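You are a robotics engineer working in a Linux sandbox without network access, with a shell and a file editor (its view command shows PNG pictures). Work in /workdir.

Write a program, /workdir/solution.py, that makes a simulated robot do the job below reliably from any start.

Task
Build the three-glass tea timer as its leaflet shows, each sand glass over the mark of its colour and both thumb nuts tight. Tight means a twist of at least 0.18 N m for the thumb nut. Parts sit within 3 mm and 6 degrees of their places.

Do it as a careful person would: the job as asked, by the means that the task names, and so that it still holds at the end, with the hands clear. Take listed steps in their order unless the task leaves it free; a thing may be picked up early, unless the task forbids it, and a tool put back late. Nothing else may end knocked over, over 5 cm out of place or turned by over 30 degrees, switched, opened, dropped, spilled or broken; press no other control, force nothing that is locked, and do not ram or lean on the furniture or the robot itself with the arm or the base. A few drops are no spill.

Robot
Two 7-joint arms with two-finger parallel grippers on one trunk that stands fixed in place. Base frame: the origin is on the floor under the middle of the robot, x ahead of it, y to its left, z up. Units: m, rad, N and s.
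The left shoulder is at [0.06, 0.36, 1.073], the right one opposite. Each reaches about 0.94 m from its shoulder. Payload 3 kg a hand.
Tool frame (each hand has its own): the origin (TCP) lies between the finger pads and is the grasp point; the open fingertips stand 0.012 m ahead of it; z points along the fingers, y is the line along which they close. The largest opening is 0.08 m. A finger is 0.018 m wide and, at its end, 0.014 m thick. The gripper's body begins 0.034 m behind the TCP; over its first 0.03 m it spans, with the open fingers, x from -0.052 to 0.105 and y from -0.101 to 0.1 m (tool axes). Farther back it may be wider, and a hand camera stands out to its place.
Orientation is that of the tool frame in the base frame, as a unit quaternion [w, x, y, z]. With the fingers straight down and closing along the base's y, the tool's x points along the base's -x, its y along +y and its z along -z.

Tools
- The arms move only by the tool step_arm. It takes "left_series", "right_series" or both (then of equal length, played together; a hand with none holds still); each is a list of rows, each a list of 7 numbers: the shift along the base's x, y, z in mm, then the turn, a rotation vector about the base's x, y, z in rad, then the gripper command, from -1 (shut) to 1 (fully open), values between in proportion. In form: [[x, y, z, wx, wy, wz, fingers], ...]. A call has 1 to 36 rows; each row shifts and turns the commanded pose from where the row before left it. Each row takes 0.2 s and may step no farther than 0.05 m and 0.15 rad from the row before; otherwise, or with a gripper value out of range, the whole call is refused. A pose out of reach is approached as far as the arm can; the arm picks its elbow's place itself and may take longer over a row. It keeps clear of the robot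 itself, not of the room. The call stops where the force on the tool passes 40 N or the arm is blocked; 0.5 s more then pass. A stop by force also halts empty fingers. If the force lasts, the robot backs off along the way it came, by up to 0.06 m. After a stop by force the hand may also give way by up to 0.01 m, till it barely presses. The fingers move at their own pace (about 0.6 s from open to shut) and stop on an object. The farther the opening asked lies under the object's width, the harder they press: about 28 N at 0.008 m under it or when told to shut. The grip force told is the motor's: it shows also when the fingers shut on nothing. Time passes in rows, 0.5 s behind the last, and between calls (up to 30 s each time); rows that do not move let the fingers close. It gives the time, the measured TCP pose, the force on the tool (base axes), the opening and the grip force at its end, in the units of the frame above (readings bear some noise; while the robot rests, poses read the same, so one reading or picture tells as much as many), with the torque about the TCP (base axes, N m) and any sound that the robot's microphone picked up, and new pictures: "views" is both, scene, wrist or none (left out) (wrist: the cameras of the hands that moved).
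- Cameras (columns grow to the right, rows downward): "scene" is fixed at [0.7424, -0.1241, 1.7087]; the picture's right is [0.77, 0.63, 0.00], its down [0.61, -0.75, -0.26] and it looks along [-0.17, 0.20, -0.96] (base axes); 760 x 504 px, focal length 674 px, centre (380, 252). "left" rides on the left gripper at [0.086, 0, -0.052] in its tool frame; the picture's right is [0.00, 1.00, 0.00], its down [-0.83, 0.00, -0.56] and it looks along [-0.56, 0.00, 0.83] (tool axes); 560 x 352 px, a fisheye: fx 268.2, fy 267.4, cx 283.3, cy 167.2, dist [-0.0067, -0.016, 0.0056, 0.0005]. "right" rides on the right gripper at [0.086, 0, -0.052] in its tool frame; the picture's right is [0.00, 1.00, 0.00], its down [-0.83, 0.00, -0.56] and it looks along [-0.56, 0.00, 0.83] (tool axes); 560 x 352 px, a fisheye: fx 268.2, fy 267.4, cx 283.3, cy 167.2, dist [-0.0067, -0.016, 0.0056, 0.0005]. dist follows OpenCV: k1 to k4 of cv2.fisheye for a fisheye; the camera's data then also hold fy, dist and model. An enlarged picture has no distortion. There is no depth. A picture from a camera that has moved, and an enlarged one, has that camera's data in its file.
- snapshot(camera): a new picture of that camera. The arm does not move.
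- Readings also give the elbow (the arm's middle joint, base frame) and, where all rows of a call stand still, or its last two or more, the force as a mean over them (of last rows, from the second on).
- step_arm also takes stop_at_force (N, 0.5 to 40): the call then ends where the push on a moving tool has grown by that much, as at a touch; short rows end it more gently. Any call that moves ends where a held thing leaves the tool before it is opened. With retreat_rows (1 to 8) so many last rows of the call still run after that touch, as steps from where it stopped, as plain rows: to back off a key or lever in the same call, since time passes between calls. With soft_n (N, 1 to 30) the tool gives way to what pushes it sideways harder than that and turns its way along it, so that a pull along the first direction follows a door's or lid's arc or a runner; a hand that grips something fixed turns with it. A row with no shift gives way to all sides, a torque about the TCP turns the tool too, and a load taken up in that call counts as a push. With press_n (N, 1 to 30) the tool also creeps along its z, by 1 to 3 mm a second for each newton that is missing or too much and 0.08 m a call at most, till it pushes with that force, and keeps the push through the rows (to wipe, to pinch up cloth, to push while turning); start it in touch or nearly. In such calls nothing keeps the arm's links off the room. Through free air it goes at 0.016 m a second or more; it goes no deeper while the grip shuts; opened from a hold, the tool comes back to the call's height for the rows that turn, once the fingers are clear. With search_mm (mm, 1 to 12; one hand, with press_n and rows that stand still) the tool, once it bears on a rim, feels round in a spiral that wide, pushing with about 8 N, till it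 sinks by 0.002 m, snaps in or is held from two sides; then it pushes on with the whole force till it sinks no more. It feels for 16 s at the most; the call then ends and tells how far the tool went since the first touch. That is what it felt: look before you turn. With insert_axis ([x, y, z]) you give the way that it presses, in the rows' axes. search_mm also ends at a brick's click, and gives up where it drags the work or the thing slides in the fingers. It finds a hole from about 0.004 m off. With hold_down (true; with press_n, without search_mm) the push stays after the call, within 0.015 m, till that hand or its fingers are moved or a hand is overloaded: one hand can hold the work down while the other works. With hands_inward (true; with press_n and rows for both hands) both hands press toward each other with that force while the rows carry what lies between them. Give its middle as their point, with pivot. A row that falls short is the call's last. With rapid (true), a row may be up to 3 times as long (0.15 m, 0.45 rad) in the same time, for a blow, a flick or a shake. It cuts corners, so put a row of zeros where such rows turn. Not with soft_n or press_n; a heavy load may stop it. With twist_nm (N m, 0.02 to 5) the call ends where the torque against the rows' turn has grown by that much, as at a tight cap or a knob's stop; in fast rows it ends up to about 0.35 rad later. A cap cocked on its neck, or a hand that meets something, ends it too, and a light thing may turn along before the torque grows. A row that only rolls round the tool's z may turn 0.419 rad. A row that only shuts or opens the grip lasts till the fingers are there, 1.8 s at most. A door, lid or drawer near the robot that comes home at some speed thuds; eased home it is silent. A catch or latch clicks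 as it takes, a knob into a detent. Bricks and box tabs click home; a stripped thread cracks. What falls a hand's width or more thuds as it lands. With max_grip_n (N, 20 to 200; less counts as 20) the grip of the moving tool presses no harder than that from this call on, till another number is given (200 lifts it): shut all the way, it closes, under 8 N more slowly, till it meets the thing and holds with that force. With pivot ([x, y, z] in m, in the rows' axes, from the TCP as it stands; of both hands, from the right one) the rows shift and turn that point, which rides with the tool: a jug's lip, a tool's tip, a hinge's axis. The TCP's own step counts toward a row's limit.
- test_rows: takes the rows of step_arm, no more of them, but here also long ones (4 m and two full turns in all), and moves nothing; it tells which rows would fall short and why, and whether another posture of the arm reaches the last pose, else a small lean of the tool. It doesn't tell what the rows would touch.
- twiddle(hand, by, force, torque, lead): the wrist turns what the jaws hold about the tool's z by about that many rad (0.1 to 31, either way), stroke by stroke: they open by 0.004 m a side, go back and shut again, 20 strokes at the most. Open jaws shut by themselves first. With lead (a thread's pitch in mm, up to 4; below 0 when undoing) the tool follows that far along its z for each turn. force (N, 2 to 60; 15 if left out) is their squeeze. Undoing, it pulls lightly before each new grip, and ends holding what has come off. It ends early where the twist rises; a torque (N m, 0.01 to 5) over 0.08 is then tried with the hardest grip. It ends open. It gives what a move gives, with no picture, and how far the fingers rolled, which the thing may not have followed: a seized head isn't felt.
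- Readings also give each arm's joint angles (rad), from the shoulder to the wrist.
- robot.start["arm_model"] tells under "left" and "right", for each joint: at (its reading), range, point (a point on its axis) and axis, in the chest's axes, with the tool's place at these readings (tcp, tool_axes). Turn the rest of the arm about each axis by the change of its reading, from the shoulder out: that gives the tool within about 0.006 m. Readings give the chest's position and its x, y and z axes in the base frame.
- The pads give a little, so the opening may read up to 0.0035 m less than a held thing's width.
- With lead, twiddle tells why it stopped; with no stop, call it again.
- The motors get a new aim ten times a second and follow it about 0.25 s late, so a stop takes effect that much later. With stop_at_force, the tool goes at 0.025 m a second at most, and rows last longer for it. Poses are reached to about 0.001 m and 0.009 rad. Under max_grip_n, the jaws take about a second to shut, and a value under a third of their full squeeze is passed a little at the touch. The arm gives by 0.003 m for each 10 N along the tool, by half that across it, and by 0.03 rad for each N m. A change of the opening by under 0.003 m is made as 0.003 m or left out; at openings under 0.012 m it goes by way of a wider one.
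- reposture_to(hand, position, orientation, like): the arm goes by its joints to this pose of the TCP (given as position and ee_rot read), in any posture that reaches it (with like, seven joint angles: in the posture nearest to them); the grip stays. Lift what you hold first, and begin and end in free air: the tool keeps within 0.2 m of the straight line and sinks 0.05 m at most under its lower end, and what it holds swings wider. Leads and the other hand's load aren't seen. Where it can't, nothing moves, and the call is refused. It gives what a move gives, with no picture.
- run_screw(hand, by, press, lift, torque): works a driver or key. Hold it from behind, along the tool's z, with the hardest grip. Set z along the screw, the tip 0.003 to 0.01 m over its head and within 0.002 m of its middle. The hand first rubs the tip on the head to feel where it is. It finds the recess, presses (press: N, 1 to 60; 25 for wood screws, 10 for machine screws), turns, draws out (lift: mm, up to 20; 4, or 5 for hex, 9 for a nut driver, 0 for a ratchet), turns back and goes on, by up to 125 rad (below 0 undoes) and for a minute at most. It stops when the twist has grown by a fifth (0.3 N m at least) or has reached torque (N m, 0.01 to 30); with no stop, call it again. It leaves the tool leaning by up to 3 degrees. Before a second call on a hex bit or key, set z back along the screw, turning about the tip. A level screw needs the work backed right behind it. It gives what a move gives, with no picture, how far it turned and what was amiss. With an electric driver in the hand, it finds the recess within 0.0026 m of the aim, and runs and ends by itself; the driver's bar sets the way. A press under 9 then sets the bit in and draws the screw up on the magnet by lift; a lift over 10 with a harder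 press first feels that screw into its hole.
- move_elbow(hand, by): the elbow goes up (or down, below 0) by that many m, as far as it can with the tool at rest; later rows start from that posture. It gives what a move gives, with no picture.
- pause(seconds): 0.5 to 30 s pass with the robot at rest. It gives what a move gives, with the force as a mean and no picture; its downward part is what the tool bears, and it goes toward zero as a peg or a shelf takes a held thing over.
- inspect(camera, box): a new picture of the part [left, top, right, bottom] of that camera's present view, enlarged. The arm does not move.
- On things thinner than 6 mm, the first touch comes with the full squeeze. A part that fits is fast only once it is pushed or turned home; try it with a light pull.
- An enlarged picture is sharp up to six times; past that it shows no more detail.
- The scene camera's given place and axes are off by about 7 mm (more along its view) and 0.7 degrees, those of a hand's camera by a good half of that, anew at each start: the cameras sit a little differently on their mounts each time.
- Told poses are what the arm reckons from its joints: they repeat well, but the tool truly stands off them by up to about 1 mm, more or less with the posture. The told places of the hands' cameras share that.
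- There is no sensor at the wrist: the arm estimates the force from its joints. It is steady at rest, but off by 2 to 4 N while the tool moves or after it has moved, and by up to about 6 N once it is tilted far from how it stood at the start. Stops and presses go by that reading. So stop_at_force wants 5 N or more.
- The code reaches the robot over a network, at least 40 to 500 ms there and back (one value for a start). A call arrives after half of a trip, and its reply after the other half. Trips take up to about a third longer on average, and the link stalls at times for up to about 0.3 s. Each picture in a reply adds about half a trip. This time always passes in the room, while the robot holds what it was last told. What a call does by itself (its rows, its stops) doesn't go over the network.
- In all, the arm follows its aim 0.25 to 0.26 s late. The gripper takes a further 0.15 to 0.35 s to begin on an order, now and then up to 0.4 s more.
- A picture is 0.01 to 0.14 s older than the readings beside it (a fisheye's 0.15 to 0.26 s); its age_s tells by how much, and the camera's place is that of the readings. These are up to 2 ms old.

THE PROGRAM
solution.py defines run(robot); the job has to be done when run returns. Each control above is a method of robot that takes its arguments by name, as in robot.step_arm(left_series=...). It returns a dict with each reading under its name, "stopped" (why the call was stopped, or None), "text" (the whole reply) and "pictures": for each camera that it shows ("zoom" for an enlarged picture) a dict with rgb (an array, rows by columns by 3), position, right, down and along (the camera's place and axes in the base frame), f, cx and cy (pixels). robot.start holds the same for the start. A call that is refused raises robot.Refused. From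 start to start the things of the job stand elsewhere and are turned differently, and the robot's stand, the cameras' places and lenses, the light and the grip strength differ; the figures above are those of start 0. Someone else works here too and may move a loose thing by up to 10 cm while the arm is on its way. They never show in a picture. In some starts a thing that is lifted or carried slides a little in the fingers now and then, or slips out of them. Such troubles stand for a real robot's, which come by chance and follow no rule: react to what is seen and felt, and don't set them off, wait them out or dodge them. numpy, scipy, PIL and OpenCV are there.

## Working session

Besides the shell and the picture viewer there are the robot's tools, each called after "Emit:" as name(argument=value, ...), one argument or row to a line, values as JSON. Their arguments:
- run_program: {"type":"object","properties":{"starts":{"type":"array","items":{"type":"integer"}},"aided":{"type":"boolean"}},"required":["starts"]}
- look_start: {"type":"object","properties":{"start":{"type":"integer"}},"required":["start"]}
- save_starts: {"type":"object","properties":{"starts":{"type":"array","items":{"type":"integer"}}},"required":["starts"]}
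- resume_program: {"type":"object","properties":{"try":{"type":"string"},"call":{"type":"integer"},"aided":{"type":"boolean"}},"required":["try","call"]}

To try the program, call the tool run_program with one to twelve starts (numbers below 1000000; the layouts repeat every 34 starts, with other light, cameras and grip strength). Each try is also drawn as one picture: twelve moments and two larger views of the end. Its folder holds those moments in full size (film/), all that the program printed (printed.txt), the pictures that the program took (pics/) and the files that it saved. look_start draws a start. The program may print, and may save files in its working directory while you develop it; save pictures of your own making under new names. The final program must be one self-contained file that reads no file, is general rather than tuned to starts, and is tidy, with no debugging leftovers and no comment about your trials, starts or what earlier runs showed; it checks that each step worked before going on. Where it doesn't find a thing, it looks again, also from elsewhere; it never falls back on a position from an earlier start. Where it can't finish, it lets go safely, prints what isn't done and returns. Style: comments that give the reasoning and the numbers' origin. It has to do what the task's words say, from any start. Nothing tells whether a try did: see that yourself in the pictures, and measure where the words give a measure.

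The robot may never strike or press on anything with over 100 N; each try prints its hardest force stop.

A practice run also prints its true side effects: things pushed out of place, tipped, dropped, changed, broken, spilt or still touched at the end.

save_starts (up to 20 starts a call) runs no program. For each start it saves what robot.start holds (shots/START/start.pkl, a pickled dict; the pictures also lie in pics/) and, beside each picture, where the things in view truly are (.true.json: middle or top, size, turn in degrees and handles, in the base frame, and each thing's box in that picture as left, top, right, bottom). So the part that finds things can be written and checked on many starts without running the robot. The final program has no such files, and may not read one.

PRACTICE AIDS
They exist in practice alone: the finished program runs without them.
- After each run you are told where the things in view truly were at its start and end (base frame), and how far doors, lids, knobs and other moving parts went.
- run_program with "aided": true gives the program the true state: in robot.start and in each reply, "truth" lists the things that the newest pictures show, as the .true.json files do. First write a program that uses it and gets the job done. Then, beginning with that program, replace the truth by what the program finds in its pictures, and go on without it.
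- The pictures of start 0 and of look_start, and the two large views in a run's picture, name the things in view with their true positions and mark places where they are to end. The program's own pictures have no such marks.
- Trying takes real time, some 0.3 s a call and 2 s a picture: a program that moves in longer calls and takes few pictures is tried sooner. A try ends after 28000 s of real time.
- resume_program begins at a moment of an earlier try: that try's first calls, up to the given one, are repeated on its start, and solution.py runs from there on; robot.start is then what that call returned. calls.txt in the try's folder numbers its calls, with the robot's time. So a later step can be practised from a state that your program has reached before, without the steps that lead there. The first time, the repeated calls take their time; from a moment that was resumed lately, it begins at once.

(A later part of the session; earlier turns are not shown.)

Emit:
run_program(
  starts=[0,34,102,170],
  aided=true,
)

```text
start 0: the program ran to its end; ended at 642 s after 453 calls; force stops 2, the hardest at 40 N; side effects: none; picture: runs/021_start0/film.png
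truly, at the start (base frame, m): timer base middle [0.623, 0.018, 0.793], turned -87.0 degrees; green sand glass middle [0.46, -0.039, 0.787], turned 0.0 degrees; yellow sand glass middle [0.328, -0.038, 0.787], turned 0.0 degrees; red sand glass middle [0.394, -0.039, 0.787], turned 0.0 degrees; timer pillar middle [0.768, 0.149, 0.787], turned 16.0 degrees; timer pillar middle [0.835, 0.168, 0.787], turned 16.0 degrees; timer top bar middle [0.441, 0.078, 0.751], turned -8.0 degrees; thumb nut middle [0.587, 0.211, 0.738], turned 86.0 degrees; thumb nut middle [0.523, -0.06, 0.738], turned -147.0 degrees; leaflet middle [0.592, 0.36, 0.863], turned 5.0 degrees; peg board middle [0.801, 0.159, 0.747], turned 16.0 degrees; ribbed rest middle [0.441, 0.078, 0.738], turned -8.0 degrees; small tea syrup bottle middle [0.92, 0.102, 0.79], turned 0.0 degrees
truly, at the end (base frame, m): timer base middle [0.638, 0.031, 0.793], turned -109.0 degrees; green sand glass middle [0.46, -0.039, 0.787], turned 0.0 degrees; yellow sand glass middle [0.328, -0.038, 0.787], turned 0.0 degrees; red sand glass middle [0.394, -0.039, 0.787], turned 0.0 degrees; timer pillar middle [0.617, -0.03, 0.793], turned -32.0 degrees; timer pillar middle [0.658, 0.091, 0.793], turned -15.0 degrees; timer top bar middle [0.638, 0.031, 0.843], turned -108.0 degrees; thumb nut middle [0.658, 0.091, 0.856], turned -65.0 degrees; thumb nut middle [0.523, -0.06, 0.738], turned -147.0 degrees; sand glass rack middle [0.394, -0.039, 0.738], turned 0.0 degrees; ribbed rest middle [0.441, 0.078, 0.738], turned -8.0 degrees; peg board middle [0.801, 0.159, 0.747], turned 16.0 degrees; leaflet middle [0.592, 0.36, 0.863], turned 5.0 degrees; small tea syrup bottle middle [0.92, 0.102, 0.79], turned 0.0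 degrees
[558] Looking again: there is no nut on the rod.
[642] Looking again: the nut is not where it was.
[642] Traceback (most recent call last):
  File "solution.py", line 2163, in run
    try: _run(robot)
         ~~~~^^^^^^^
  File "solution.py", line 2052, in run
    job.work()
    ~~~~~~~~^^
  File "solution.py", line 2024, in work
    self.take_stock()
    ~~~~~~~~~~~~~~~^^
  File "solution.py", line 2214, in take_stock
    if self.surveys > 1: raise TimeoutError('lost')
                         ^^^^^^^^^^^^^^^^^^^^^^^^^^
TimeoutError: lost

start 34: the program ran to its end; ended at 685 s after 507 calls; force stops 4, the hardest at 40 N; side effects: none; picture: runs/021_start34/film.png
truly, at the start (base frame, m): timer base middle [0.623, 0.018, 0.793], turned -87.0 degrees; green sand glass middle [0.46, -0.039, 0.787], turned 0.0 degrees; yellow sand glass middle [0.328, -0.038, 0.787], turned 0.0 degrees; red sand glass middle [0.394, -0.038, 0.787], turned 0.0 degrees; timer pillar middle [0.768, 0.15, 0.787], turned 16.0 degrees; timer pillar middle [0.835, 0.169, 0.787], turned 16.0 degrees; timer top bar middle [0.441, 0.078, 0.751], turned -8.0 degrees; thumb nut middle [0.587, 0.211, 0.738], turned 86.0 degrees; thumb nut middle [0.523, -0.06, 0.738], turned -147.0 degrees; leaflet middle [0.592, 0.36, 0.863], turned 5.0 degrees; sand glass rack middle [0.394, -0.038, 0.738], turned 0.0 degrees; ribbed rest middle [0.441, 0.078, 0.738], turned -8.0 degrees; peg board middle [0.801, 0.159, 0.747], turned 16.0 degrees
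truly, at the end (base frame, m): timer base middle [0.633, 0.04, 0.793], turned -110.0 degrees; green sand glass middle [0.46, -0.039, 0.787], turned 0.0 degrees; yellow sand glass middle [0.328, -0.038, 0.787], turned 0.0 degrees; red sand glass middle [0.394, -0.038, 0.787], turned 0.0 degrees; timer pillar middle [0.612, -0.019, 0.793], turned -32.0 degrees; timer pillar middle [0.655, 0.1, 0.793], turned -20.0 degrees; timer top bar middle [0.633, 0.04, 0.843], turned -110.0 degrees; thumb nut middle [0.655, 0.1, 0.856], turned -86.0 degrees; thumb nut middle [0.523, -0.06, 0.738], turned -147.0 degrees; sand glass rack middle [0.394, -0.038, 0.738], turned 0.0 degrees; ribbed rest middle [0.441, 0.078, 0.738], turned -8.0 degrees; peg board middle [0.801, 0.158, 0.747], turned 15.0 degrees; leaflet middle [0.592, 0.36, 0.863], turned 5.0 degrees; small tea syrup bottle middle [0.92, 0.102, 0.79], turned 0.0 degrees; small mint syrup bottle middle [1.0, 0.142, 0.79], turned 0.0 degrees; small hibiscus syrup bottle middle [1.0, 0.012, 0.79], turned 0.0 degrees
[216] Looking again: the nut is not where it was.
[685] Looking again: there is no nut on the rod.
[685] Traceback (most recent call last):
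  File "solution.py", line 2163, in run
    try: _run(robot)
         ~~~~^^^^^^^
  File "solution.py", line 2052, in run
    job.work()
    ~~~~~~~~^^
  File "solution.py", line 2024, in work
    self.take_stock()
    ~~~~~~~~~~~~~~~^^
  File "solution.py", line 2214, in take_stock
    if self.surveys > 1: raise TimeoutError('lost')
                         ^^^^^^^^^^^^^^^^^^^^^^^^^^
TimeoutError: lost

start 102: the program ran to its end; ended at 750 s after 491 calls; force stops 3, the hardest at 40 N; side effects: none; picture: runs/021_start102/film.png
truly, at the start (base frame, m): timer base middle [0.623, 0.018, 0.793], turned -87.0 degrees; green sand glass middle [0.46, -0.039, 0.787], turned 0.0 degrees; yellow sand glass middle [0.328, -0.038, 0.787], turned 0.0 degrees; red sand glass middle [0.394, -0.039, 0.787], turned 0.0 degrees; timer pillar middle [0.768, 0.149, 0.787], turned 16.0 degrees; timer pillar middle [0.835, 0.168, 0.787], turned 16.0 degrees; timer top bar middle [0.441, 0.078, 0.751], turned -8.0 degrees; thumb nut middle [0.587, 0.211, 0.738], turned 86.0 degrees; thumb nut middle [0.523, -0.06, 0.738], turned -147.0 degrees; leaflet middle [0.592, 0.36, 0.863], turned 5.0 degrees; ribbed rest middle [0.441, 0.078, 0.738], turned -8.0 degrees; sand glass rack middle [0.394, -0.039, 0.738], turned 0.0 degrees; peg board middle [0.801, 0.159, 0.747], turned 16.0 degrees
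truly, at the end (base frame, m): timer base middle [0.622, 0.034, 0.793], turned -93.0 degrees; green sand glass middle [0.46, -0.039, 0.787], turned 0.0 degrees; yellow sand glass middle [0.328, -0.038, 0.787], turned 0.0 degrees; red sand glass middle [0.394, -0.039, 0.787], turned 0.0 degrees; timer pillar middle [0.619, -0.03, 0.793], turned -14.0 degrees; timer pillar middle [0.625, 0.097, 0.793], turned -1.0 degrees; timer top bar middle [0.623, 0.034, 0.843], turned -92.0 degrees; thumb nut middle [0.625, 0.098, 0.856], turned -33.0 degrees; thumb nut middle [0.56, -0.018, 0.738], turned -148.0 degrees; sand glass rack middle [0.394, -0.039, 0.738], turned 0.0 degrees; ribbed rest middle [0.441, 0.078, 0.738], turned -8.0 degrees; peg board middle [0.801, 0.159, 0.747], turned 16.0 degrees; leaflet middle [0.592, 0.36, 0.863], turned 5.0 degrees; small tea syrup bottle middle [0.92, 0.102, 0.79], turned 0.0 degrees
[656] Looking again: there is no nut on the rod.
[749] Looking again: the nut is not where it was.
[749] Traceback (most recent call last):
  File "solution.py", line 2163, in run
    try: _run(robot)
         ~~~~^^^^^^^
  File "solution.py", line 2052, in run
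    job.work()
    ~~~~~~~~^^
  File "solution.py", line 2024, in work
    self.take_stock()
    ~~~~~~~~~~~~~~~^^
  File "solution.py", line 2214, in take_stock
    if self.surveys > 1: raise TimeoutError('lost')
                         ^^^^^^^^^^^^^^^^^^^^^^^^^^
TimeoutError: lost

start 170: the program ran to its end; ended at 685 s after 491 calls; force stops 5, the hardest at 40 N; side effects: none; picture: runs/021_start170/film.png
truly, at the start (base frame, m): timer base middle [0.623, 0.018, 0.793], turned -87.0 degrees; green sand glass middle [0.46, -0.039, 0.787], turned 0.0 degrees; yellow sand glass middle [0.328, -0.038, 0.787], turned 0.0 degrees; red sand glass middle [0.394, -0.039, 0.787], turned 0.0 degrees; timer pillar middle [0.768, 0.149, 0.787], turned 16.0 degrees; timer pillar middle [0.835, 0.168, 0.787], turned 16.0 degrees; timer top bar middle [0.441, 0.078, 0.751], turned -8.0 degrees; thumb nut middle [0.587, 0.211, 0.738], turned 86.0 degrees; thumb nut middle [0.523, -0.06, 0.738], turned -147.0 degrees; leaflet middle [0.592, 0.36, 0.863], turned 5.0 degrees; sand glass rack middle [0.394, -0.039, 0.738], turned 0.0 degrees; ribbed rest middle [0.441, 0.078, 0.738], turned -8.0 degrees
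truly, at the end (base frame, m): timer base middle [0.648, 0.039, 0.793], turned -106.0 degrees; green sand glass middle [0.46, -0.039, 0.787], turned 0.0 degrees; yellow sand glass middle [0.328, -0.038, 0.787], turned 0.0 degrees; red sand glass middle [0.394, -0.039, 0.787], turned 0.0 degrees; timer pillar middle [0.63, -0.023, 0.793], turned -31.0 degrees; timer pillar middle [0.666, 0.1, 0.793], turned -18.0 degrees; timer top bar middle [0.648, 0.039, 0.843], turned -106.0 degrees; thumb nut middle [0.665, 0.101, 0.856], turned -121.0 degrees; thumb nut middle [0.523, -0.06, 0.738], turned -147.0 degrees; sand glass rack middle [0.394, -0.039, 0.738], turned 0.0 degrees; ribbed rest middle [0.441, 0.078, 0.738], turned -8.0 degrees; peg board middle [0.801, 0.159, 0.747], turned 16.0 degrees; leaflet middle [0.592, 0.36, 0.863], turned 5.0 degrees; small tea syrup bottle middle [0.92, 0.102, 0.79], turned 0.0 degrees
[599] Looking again: there is no nut on the rod.
[685] Looking again: the nut is not where it was.
[685] Traceback (most recent call last):
  File "solution.py", line 2163, in run
    try: _run(robot)
         ~~~~^^^^^^^
  File "solution.py", line 2052, in run
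    job.work()
    ~~~~~~~~^^
  File "solution.py", line 2024, in work
    self.take_stock()
    ~~~~~~~~~~~~~~~^^
  File "solution.py", line 2214, in take_stock
    if self.surveys > 1: raise TimeoutError('lost')
                         ^^^^^^^^^^^^^^^^^^^^^^^^^^
TimeoutError: lost
```

```bash
cd /workdir; grep " G \|holder\|stop \|press_on" runs/021_start0/log.txt | tail -62 | cut -c1-170 | sed 's/nz 0.85[0-9]* //'; for s in 34 102 170; do echo $s; grep " G " runs/021_start$s/log.txt | sed 's/.* G //; s/F0 [^ ]* F [^ ]* //; s/Mr.*z / z/; s/nz 0.85[0-9]* //' | awk 'NR>8' | cut -c1-90; done
```

```text
[167 #106]    stop left [0.6183, 0.0848, 0.938] [0.2, -1.1, 1.1] stopped in row 5 (left hand): the force on the tool changed by as much
[207 #130]    stop left [0.6237, 0.021, 0.8478] [-0.2, 0.1, 1.8] stopped in row 4 (left hand): the force on the tool changed by as much
[209 #132]    stop left [0.6236, 0.0207, 0.8473] [0.2, -0.2, 2.0] stopped in row 2 (left hand): the force on the tool changed by as much
[244 #157]    stop left [0.6186, 0.0849, 0.8702] [-1.8, -0.7, 1.9] stopped in row 6 (left hand): the force on the tool changed by as much
[246 #159]    stop left [0.6192, 0.085, 0.8703] [-0.8, -0.1, 1.0] stopped in row 3 (left hand): the force on the tool changed by as much
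[384 #252] holder [0.6166, -0.0516, 0.8454] [ 0.6169 -0.0515  0.8459] [0.36, 0.559, 0.038, 1.97, 1.281, 0.717, 0.918]
[388 #254] G zero hand 64 F0 -1.00 F 0.00 T 0.000 Ml -0.08 Mr 0.08 Fl [-1.2, -0.3, 2.3] z 0.8651 g 28.3 rel -134.0 byaw -92.0
[389 #256] G again hand 64 F0 0.00 F 0.00 T 0.000 Ml -0.1 Mr 0.07 Fl [-1.4, -0.6, 2.2] z 0.8651 g 27.8 rel -134.0 byaw -92.0
[392 #259] G A hand 46 F0 0.00 F 0.00 T 0.000 Ml -0.16 Mr 0.08 Fl [-0.3, 0.2, 1.1] z 0.8652 g 27.8 rel -152.0 byaw -92.0
[395 #262] G A hand 28 F0 -0.10 F -0.10 T -0.013 Ml -0.14 Mr 0.06 Fl [-0.7, 0.4, 2.2] z 0.8651 g 27.7 rel -170.0 byaw -92.0
[398 #265] G A hand 10 F0 0.10 F 0.20 T 0.027 Ml 0.08 Mr 0.14 Fl [-1.3, 0.3, 3.1] z 0.8651 g 27.6 rel 172.0 byaw -92.0
[401 #268] G A hand -8 F0 0.20 F 0.10 T 0.013 Ml -0.08 Mr 0.15 Fl [-1.4, -0.1, 2.9] z 0.865 g 28.3 rel 154.0 byaw -92.0
[404 #271] G A hand -11 F0 0.20 F 0.20 T 0.027 Ml -0.09 Mr 0.15 Fl [-1.7, -0.4, 2.4] z 0.865 g 28.2 rel 151.0 byaw -92.0
[406 #274] G A hand -14 F0 0.20 F 0.20 T 0.027 Ml -0.1 Mr 0.17 Fl [-0.7, -0.1, 1.8] z 0.865 g 27.6 rel 148.0 byaw -92.0
[409 #277] G A hand -17 F0 0.20 F 0.20 T 0.027 Ml -0.07 Mr 0.15 Fl [0.1, -0.8, 1.7] z 0.865 g 27.9 rel 145.0 byaw -92.0
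[412 #280] G A hand -20 F0 0.20 F 0.10 T 0.013 Ml 0.05 Mr 0.14 Fl [-0.1, -0.1, 1.5] z 0.865 g 28.1 rel 142.0 byaw -92.0
[414 #283] G A hand -23 F0 0.20 F 0.10 T 0.013 Ml -0.01 Mr 0.14 Fl [0.2, 0.6, 1.9] z 0.865 g 27.8 rel 139.0 byaw -92.0
[417 #286] G A hand -26 F0 0.10 F 0.20 T 0.027 Ml -0.08 Mr 0.15 Fl [0.1, 0.2, 1.3] z 0.865 g 28.6 rel 136.0 byaw -92.0
[420 #289] G A hand -29 F0 -0.20 F -0.20 T -0.026 Ml 0.08 Mr 0.13 Fl [0.4, 0.0, 1.6] z 0.865 g 28.2 rel 134.0 byaw -93.0
[422 #292] G A hand -32 F0 -0.10 F 0.00 T 0.000 Ml -0.01 Mr 0.15 Fl [-0.3, -0.6, 2.0] z 0.865 g 28.3 rel 132.0 byaw -94.0
[425 #295] G A hand -35 F0 -0.29 F -0.30 T -0.039 Ml 0.0 Mr 0.15 Fl [-1.1, -0.3, 2.1] z 0.865 g 28.2 rel 129.0 byaw -94.0
[427 #298] G A hand -38 F0 -0.40 F -0.40 T -0.053 Ml -0.04 Mr 0.15 Fl [-0.2, 0.4, 1.4] z 0.8649 g 27.7 rel 126.0 byaw -94.0
[430 #301] G A hand -41 F0 -0.50 F -0.40 T -0.053 Ml -0.05 Mr 0.15 Fl [-0.2, 0.7, 0.9] z 0.8649 g 27.1 rel 123.0 byaw -94.0
[432 #304] G A hand -44 F0 -0.80 F -0.50 T -0.066 Ml 0.01 Mr 0.15 Fl [0.4, 0.6, 1.7] z 0.8649 g 28.1 rel 120.0 byaw -94.0
[435 #307] G A hand -47 F0 -0.79 F -0.40 T -0.052 Ml -0.02 Mr 0.16 Fl [0.5, 0.3, 1.3] z 0.8648 g 28.0 rel 117.0 byaw -94.0
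[438 #310] G A hand -50 F0 -0.49 F -0.40 T -0.052 Ml 0.07 Mr 0.15 Fl [0.5, 0.2, 2.3] z 0.8648 g 28.1 rel 114.0 byaw -94.0
[440 #313] G A hand -53 F0 -0.89 F -0.29 T -0.039 Ml 0.1 Mr 0.15 Fl [0.3, 0.4, 1.1] z 0.8648 g 28.0 rel 111.0 byaw -94.0
[443 #316] G A hand -56 F0 -0.90 F -0.80 T -0.106 Ml -0.01 Mr 0.14 Fl [0.0, 0.1, 1.3] z 0.8648 g 28.4 rel 108.0 byaw -94.0
[446 #319] G A hand -59 F0 -1.09 F -0.39 T -0.051 Ml 0.18 Mr 0.15 Fl [0.2, -0.5, 1.1] z 0.8648 g 27.8 rel 106.0 byaw -94.0
[448 #322] G A hand -62 F0 -1.19 F -0.79 T -0.104 Ml 0.16 Mr 0.15 Fl [-1.3, 0.2, 0.7] z 0.8648 g 28.1 rel 103.0 byaw -94.0
[451 #325] G A hand -65 F0 -1.19 F -0.90 T -0.119 Ml -0.05 Mr 0.13 Fl [-0.3, -0.5, 1.4] z 0.8648 g 28.3 rel 100.0 byaw -94.0
[454 #328] G A hand -68 F0 -1.40 F -0.79 T -0.104 Ml -0.03 Mr 0.14 Fl [-0.9, 0.0, 2.0] z 0.8648 g 27.8 rel 97.0 byaw -94.0
[456 #331] G A hand -71 F0 -1.40 F -1.00 T -0.131 Ml 0.13 Mr 0.13 Fl [-0.3, -0.2, 0.9] z 0.8648 g 27.9 rel 94.0 byaw -94.0
[459 #334] G A hand -74 F0 -1.30 F -0.79 T -0.104 Ml 0.21 Mr 0.14 Fl [0.2, 0.8, 1.7] z 0.8648 g 28.1 rel 91.0 byaw -94.0
[462 #337] G B hand -99 F0 -1.79 F -0.99 T -0.130 Ml 0.08 Mr 0.15 Fl [-1.0, 0.0, 2.2] z 0.8648 g 27.6 rel 79.0 byaw -94.0
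[466 #340] G B hand -124 F0 -1.61 F -1.21 T -0.159 Ml 0.17 Mr 0.12 Fl [-0.5, -1.2, 2.0] z 0.8649 g 28.4 rel 77.0 byaw -94.0
[470 #341] G B rest hand -124 F0 -1.21 F -0.90 T -0.119 Ml 0.15 Mr 0.13 Fl [-0.7, -1.5, 1.9] z 0.8649 g 27.9 
[474 #345] G loosened hand -94 F0 1.52 F 0.71 T 0.094 Ml -0.1 Mr 0.09 Fl [-1.5, 0.1, 3.4] z 0.8649 g 28.2 rel 96.0 byaw -91.0
[477 #346] G zero hand -94 F0 0.50 F 0.00 T 0.000 Ml -0.1 Mr 0.09 Fl [-1.4, -0.1, 3.4] z 0.8649 g 27.8 
[487 #354] press_on_nut 15.3 of 15 z 0.8661 
[488 #356] G P15 pressed hand 64 F0 -0.30 F -0.40 T -0.053 Ml 0.0 Mr 0.04 Fl [-4.5, 2.3, 15.9] z 0.866 g 28.2 rel 95.0 byaw -91.0
[492 #359] G P15 hand 39 F0 -1.69 F -1.40 T -0.185 Ml 0.08 Mr 0.05 Fl [-0.6, 1.1, 13.7] z 0.8641 g 27.8 rel 93.0 byaw -94.0
[496 #362] G P15 hand 14 F0 -2.20 F -1.61 T -0.212 Ml 0.07 Mr 0.06 Fl [-2.3, 0.3, 13.9] z 0.864 g 28.1 rel 72.0 byaw -95.0
[500 #365] G P15 hand -11 F0 -2.71 F -2.41 T -0.318 Ml 0.03 Mr 0.04 Fl [-0.4, 0.5, 10.6] z 0.8639 g 28.1 rel 51.0 byaw -95.0
[504 #368] G P15 hand -36 F0 -2.91 F -2.51 T -0.331 Ml 0.17 Mr 0.05 Fl [1.6, 0.8, 12.4] z 0.864 g 28.2 rel 46.0 byaw -95.0
[506 #370]    stop left [0.6213, 0.0854, 0.8602] [-0.5, -0.3, 0.8] stopped in row 3 (left hand): the force on the tool passed its limit a
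[517 #379] G loosened hand 94 F0 0.91 F -0.30 T -0.040 Ml 0.11 Mr 0.11 Fl [-1.0, -1.3, 0.7] z 0.8642 g 28.4 rel 48.0 byaw -91.0
[520 #380] G zero hand 94 F0 0.00 F 0.00 T 0.000 Ml 0.1 Mr 0.11 Fl [-0.9, -1.2, 0.8] z 0.8643 g 28.5 
[530 #390] press_on_nut 21.6 of 23 z 0.8646 
[532 #392] G P23 pressed hand 64 F0 0.00 F 0.00 T 0.000 Ml 0.01 Mr 0.11 Fl [-5.3, 3.4, 23.6] z 0.8643 g 28.4 rel 48.0 byaw -92.0
[536 #395] G P23 hand 39 F0 -1.50 F -0.80 T -0.106 Ml 0.14 Mr 0.11 Fl [-4.2, 2.3, 20.7] z 0.8639 g 28.1 rel 48.0 byaw -96.0
[537 #396]    stop left [0.6217, 0.0847, 0.8642] [-0.1, 0.9, 2.4] stopped in row 5 (left hand): the force on the tool passed its limit a
[539 #398] G P23 hand 29 F0 0.49 F 0.49 T 0.065 Ml -0.03 Mr 0.0 Fl [-0.2, 0.6, 1.7] z 0.8642 g 28.3 rel 47.0 byaw -96.0
[543 #401] G P23 hand 4 F0 -1.70 F -0.90 T -0.118 Ml 0.04 Mr 0.05 Fl [0.0, 0.8, 2.0] z 0.864 g 27.8 rel 45.0 byaw -98.0
[547 #404] G P23 hand -21 F0 0.80 F 1.10 T 0.145 Ml -0.01 Mr 0.11 Fl [-0.5, 0.2, 1.3] z 0.8643 g 22.3 rel 45.0 byaw -104.0
34
A hand -18 T 0.030 Ml 0.04  z0.8560 byaw -96.0
A hand -21 T 0.016 Ml 0.07  z0.8560 byaw -96.0
A hand -24 T 0.013 Ml 0.02  z0.8560 byaw -96.0
A hand -27 T -0.011 Ml 0.0  z0.8560 byaw -96.0
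A hand -30 T -0.027 Ml 0.06  z0.8560 byaw -96.0
A hand -33 T -0.022 Ml -0.08  z0.8560 byaw -95.0
A hand -36 T -0.038 Ml -0.06  z0.8560 byaw -96.0
A hand -39 T -0.041 Ml -0.01  z0.8560 byaw -96.0
A hand -42 T -0.066 Ml 0.0  z0.8560 byaw -96.0
A hand -45 T -0.067 Ml -0.03  z0.8560 byaw -96.0
A hand -48 T -0.106 Ml 0.0  z0.8560 byaw -96.0
A hand -51 T -0.119 Ml -0.02  z0.8560 byaw -96.0
A hand -54 T -0.122 Ml -0.12  z0.8560 byaw -96.0
A hand -57 T -0.092 Ml -0.02  z0.8560 byaw -96.0
A hand -60 T -0.088 Ml 0.1  z0.8560 byaw -95.0
A hand -63 T -0.117 Ml 0.11  z0.8560 byaw -96.0
A hand -66 T -0.106 Ml -0.04  z0.8560 byaw -96.0
A hand -69 T -0.117 Ml 0.0  z0.8560 byaw -96.0
A hand -72 T -0.119 Ml -0.08  z0.8560 byaw -96.0
A hand -75 T -0.118 Ml -0.11  z0.8560 byaw -96.0
B hand -100 T -0.131 Ml 0.02  z0.8560 byaw -95.0
B hand -125 T -0.164 Ml 0.14  z0.8560 byaw -95.0
B rest hand -125 T -0.124 Ml 0.12  z0.8648 g 43.8 
loosened hand -95 T 0.148 Ml -0.03  z0.8560 byaw -93.0
zero hand -95 T 0.000 Ml -0.02  z0.8649 g 43.8 
P15 pressed hand 63 T -0.014 Ml -0.01  z0.8560 byaw -93.0
P15 hand 38 T -0.141 Ml -0.02  z0.8560 byaw -96.0
P15 hand 13 T -0.183 Ml 0.16  z0.8560 byaw -96.0
P15 hand -12 T -0.197 Ml 0.09  z0.8560 byaw -96.0
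P15 hand -37 T -0.208 Ml -0.09  z0.8560 byaw -96.0
loosened hand 93 T 0.123 Ml -0.14  z0.8560 byaw -93.0
zero hand 93 T 0.000 Ml -0.1  z0.864 g 44.1 
P23 pressed hand 63 T 0.008 Ml -0.08  z0.8560 byaw -93.0
P23 hand 62 T 0.064 Ml 0.15  z0.8560 byaw -94.0
P23 hand 37 T -0.021 Ml 0.1  z0.8560 byaw -96.0
P23 hand 12 T -0.048 Ml 0.0  z0.8560 byaw -96.0
P23 hand -13 T -0.150 Ml 0.11  z0.8560 byaw -97.0
loosened hand 93 T 0.069 Ml -0.16  z0.8560 byaw -93.0
zero hand 93 T 0.000 Ml -0.13  z0.8648 g 44.4 
P30 pressed hand 63 T 0.187 Ml -0.26  z0.8560 byaw -94.0
P30 hand 38 T -0.076 Ml 0.03  z0.8560 byaw -96.0
P30 hand 13 T -0.067 Ml -0.05  z0.8560 byaw -97.0
P30 hand 13 T -0.010 Ml -0.18  z0.8560 byaw -97.0
P30 hand -12 T -0.275 Ml 0.2  z0.8560 byaw -99.0
loosened hand 93 T 0.185 Ml -0.29  z0.8570 byaw -93.0
zero hand 93 T 0.000 Ml -0.19  z0.8649 g 44.2 
fast hand -57 T -0.120 Ml 0.05  z0.8560 byaw -102.0
loosened hand -27 T -0.121 Ml -0.16  z0.8560 byaw -102.0
zero hand -27 T 0.000 Ml -0.16  z0.8653 g 30.7 
102
A hand -18 T 0.026 Ml 0.02  z0.8560 byaw -88.0
A hand -21 T 0.026 Ml 0.07  z0.8560 byaw -88.0
A hand -24 T 0.040 Ml 0.11  z0.8560 byaw -88.0
A hand -27 T -0.052 Ml 0.07  z0.8560 byaw -89.0
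A hand -30 T -0.026 Ml 0.1  z0.8560 byaw -89.0
A hand -33 T -0.052 Ml 0.08  z0.8560 byaw -89.0
A hand -36 T -0.039 Ml 0.05  z0.8560 byaw -89.0
A hand -39 T -0.026 Ml 0.07  z0.8560 byaw -89.0
A hand -42 T -0.066 Ml 0.02  z0.8560 byaw -89.0
A hand -45 T -0.051 Ml -0.03  z0.8560 byaw -89.0
A hand -48 T -0.064 Ml -0.02  z0.8560 byaw -89.0
A hand -51 T -0.054 Ml 0.0  z0.8560 byaw -89.0
A hand -54 T -0.118 Ml -0.03  z0.8560 byaw -89.0
A hand -57 T -0.105 Ml 0.02  z0.8560 byaw -89.0
A hand -60 T -0.080 Ml 0.07  z0.8560 byaw -89.0
A hand -63 T -0.134 Ml 0.02  z0.8560 byaw -89.0
A hand -66 T -0.107 Ml 0.01  z0.8560 byaw -89.0
A hand -69 T -0.121 Ml 0.03  z0.8560 byaw -89.0
A hand -72 T -0.081 Ml -0.01  z0.8560 byaw -89.0
A hand -75 T -0.096 Ml 0.0  z0.8560 byaw -89.0
B hand -100 T -0.079 Ml -0.06  z0.8560 byaw -89.0
B hand -125 T -0.027 Ml -0.1  z0.8560 byaw -89.0
B rest hand -125 T -0.027 Ml -0.11  z0.8655 g 36.5 
loosened hand -95 T 0.080 Ml -0.24  z0.8560 byaw -86.0
zero hand -95 T 0.000 Ml -0.27  z0.8655 g 36.4 
P15 pressed hand 63 T -0.024 Ml -0.13  z0.8560 byaw -86.0
P15 hand 38 T -0.181 Ml 0.12  z0.8560 byaw -89.0
P15 hand 13 T -0.181 Ml -0.06  z0.8560 byaw -89.0
P15 hand -12 T -0.220 Ml 0.03  z0.8560 byaw -90.0
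P15 hand -37 T -0.207 Ml 0.06  z0.8560 byaw -90.0
loosened hand 93 T 0.268 Ml -0.11  z0.8560 byaw -85.0
zero hand 93 T 0.000 Ml -0.09  z0.8642 g 36.4 
P23 pressed hand 64 T -0.023 Ml -0.17  z0.8560 byaw -86.0
P23 hand 63 T 0.071 Ml -0.14  z0.8560 byaw -87.0
P23 hand 38 T -0.075 Ml 0.07  z0.8560 byaw -90.0
P23 hand 13 T -0.166 Ml 0.02  z0.8560 byaw -90.0
P23 hand -12 T -0.169 Ml 0.04  z0.8560 byaw -92.0
loosened hand 93 T -0.024 Ml -0.05  z0.8560 byaw -86.0
zero hand 93 T 0.000 Ml -0.07  z0.8648 g 36.4 
P30 pressed hand 63 T 0.000 Ml -0.1  z0.8560 byaw -87.0
P30 hand 57 T -0.001 Ml 0.06  z0.8560 byaw -87.0
P30 hand 32 T -0.143 Ml 0.1  z0.8560 byaw -91.0
P30 hand 7 T -0.234 Ml 0.06  z0.8560 byaw -92.0
P30 hand -18 T -0.080 Ml -0.04  z0.8560 byaw -94.0
170
A hand -17 T -0.014 Ml 0.15  z0.8560 byaw -87.0
A hand -20 T -0.013 Ml 0.21  z0.8560 byaw -87.0
A hand -23 T 0.000 Ml 0.2  z0.8560 byaw -87.0
A hand -26 T -0.013 Ml 0.23  z0.8560 byaw -87.0
A hand -29 T -0.012 Ml 0.18  z0.8560 byaw -87.0
A hand -32 T -0.079 Ml 0.16  z0.8560 byaw -88.0
A hand -35 T -0.066 Ml 0.15  z0.8560 byaw -88.0
A hand -38 T -0.079 Ml 0.25  z0.8560 byaw -88.0
A hand -41 T -0.093 Ml 0.3  z0.8560 byaw -88.0
A hand -44 T -0.130 Ml 0.2  z0.8560 byaw -88.0
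A hand -47 T -0.119 Ml 0.19  z0.8560 byaw -88.0
A hand -50 T -0.117 Ml 0.18  z0.8560 byaw -88.0
A hand -53 T -0.144 Ml 0.19  z0.8560 byaw -88.0
A hand -56 T -0.130 Ml 0.16  z0.8560 byaw -88.0
A hand -59 T -0.131 Ml 0.21  z0.8560 byaw -88.0
A hand -62 T -0.157 Ml 0.07  z0.8560 byaw -88.0
A hand -65 T -0.091 Ml 0.09  z0.8560 byaw -88.0
A hand -68 T -0.130 Ml 0.1  z0.8560 byaw -88.0
A hand -71 T -0.162 Ml 0.09  z0.8560 byaw -88.0
A hand -74 T -0.169 Ml 0.09  z0.8560 byaw -88.0
B hand -99 T -0.157 Ml 0.09  z0.8560 byaw -88.0
B hand -124 T -0.221 Ml 0.06  z0.8560 byaw -89.0
B rest hand -124 T -0.182 Ml 0.04  z0.8647 g 43.3 
loosened hand -94 T 0.065 Ml 0.02  z0.8560 byaw -86.0
zero hand -94 T 0.000 Ml 0.05  z0.8654 g 43.6 
P15 pressed hand 64 T -0.001 Ml -0.02  z0.8560 byaw -86.0
P15 hand 39 T -0.220 Ml 0.1  z0.8560 byaw -89.0
P15 hand 14 T -0.289 Ml 0.27  z0.8560 byaw -90.0
P15 hand -11 T -0.386 Ml 0.49  z0.8560 byaw -90.0
P15 hand -36 T -0.339 Ml 0.15  z0.8560 byaw -90.0
loosened hand 94 T 0.212 Ml 0.02  z0.8560 byaw -85.0
zero hand 94 T 0.000 Ml 0.07  z0.8638 g 42.8 
P23 pressed hand 64 T -0.052 Ml -0.09  z0.8560 byaw -86.0
P23 hand 39 T -0.248 Ml 0.25  z0.8560 byaw -90.0
P23 hand 14 T -0.235 Ml 0.33  z0.8560 byaw -90.0
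P23 hand -11 T -0.343 Ml 0.05  z0.8560 byaw -90.0
P23 hand -36 T -0.357 Ml 0.07  z0.8560 byaw -90.0
loosened hand 94 T 0.114 Ml -0.1  z0.8570 byaw -85.0
zero hand 94 T 0.000 Ml 0.01  z0.8653 g 43.1 
P30 pressed hand 64 T 0.080 Ml -0.13  z0.8560 byaw -87.0
P30 hand 39 T -0.217 Ml 0.18  z0.8560 byaw -90.0
P30 hand 14 T -0.257 Ml 0.1  z0.8560 byaw -91.0
P30 hand -11 T -0.374 Ml 0.19  z0.8560 byaw -93.0
P30 hand -35 T -0.152 Ml 0.26  z0.8560 byaw -97.0
```

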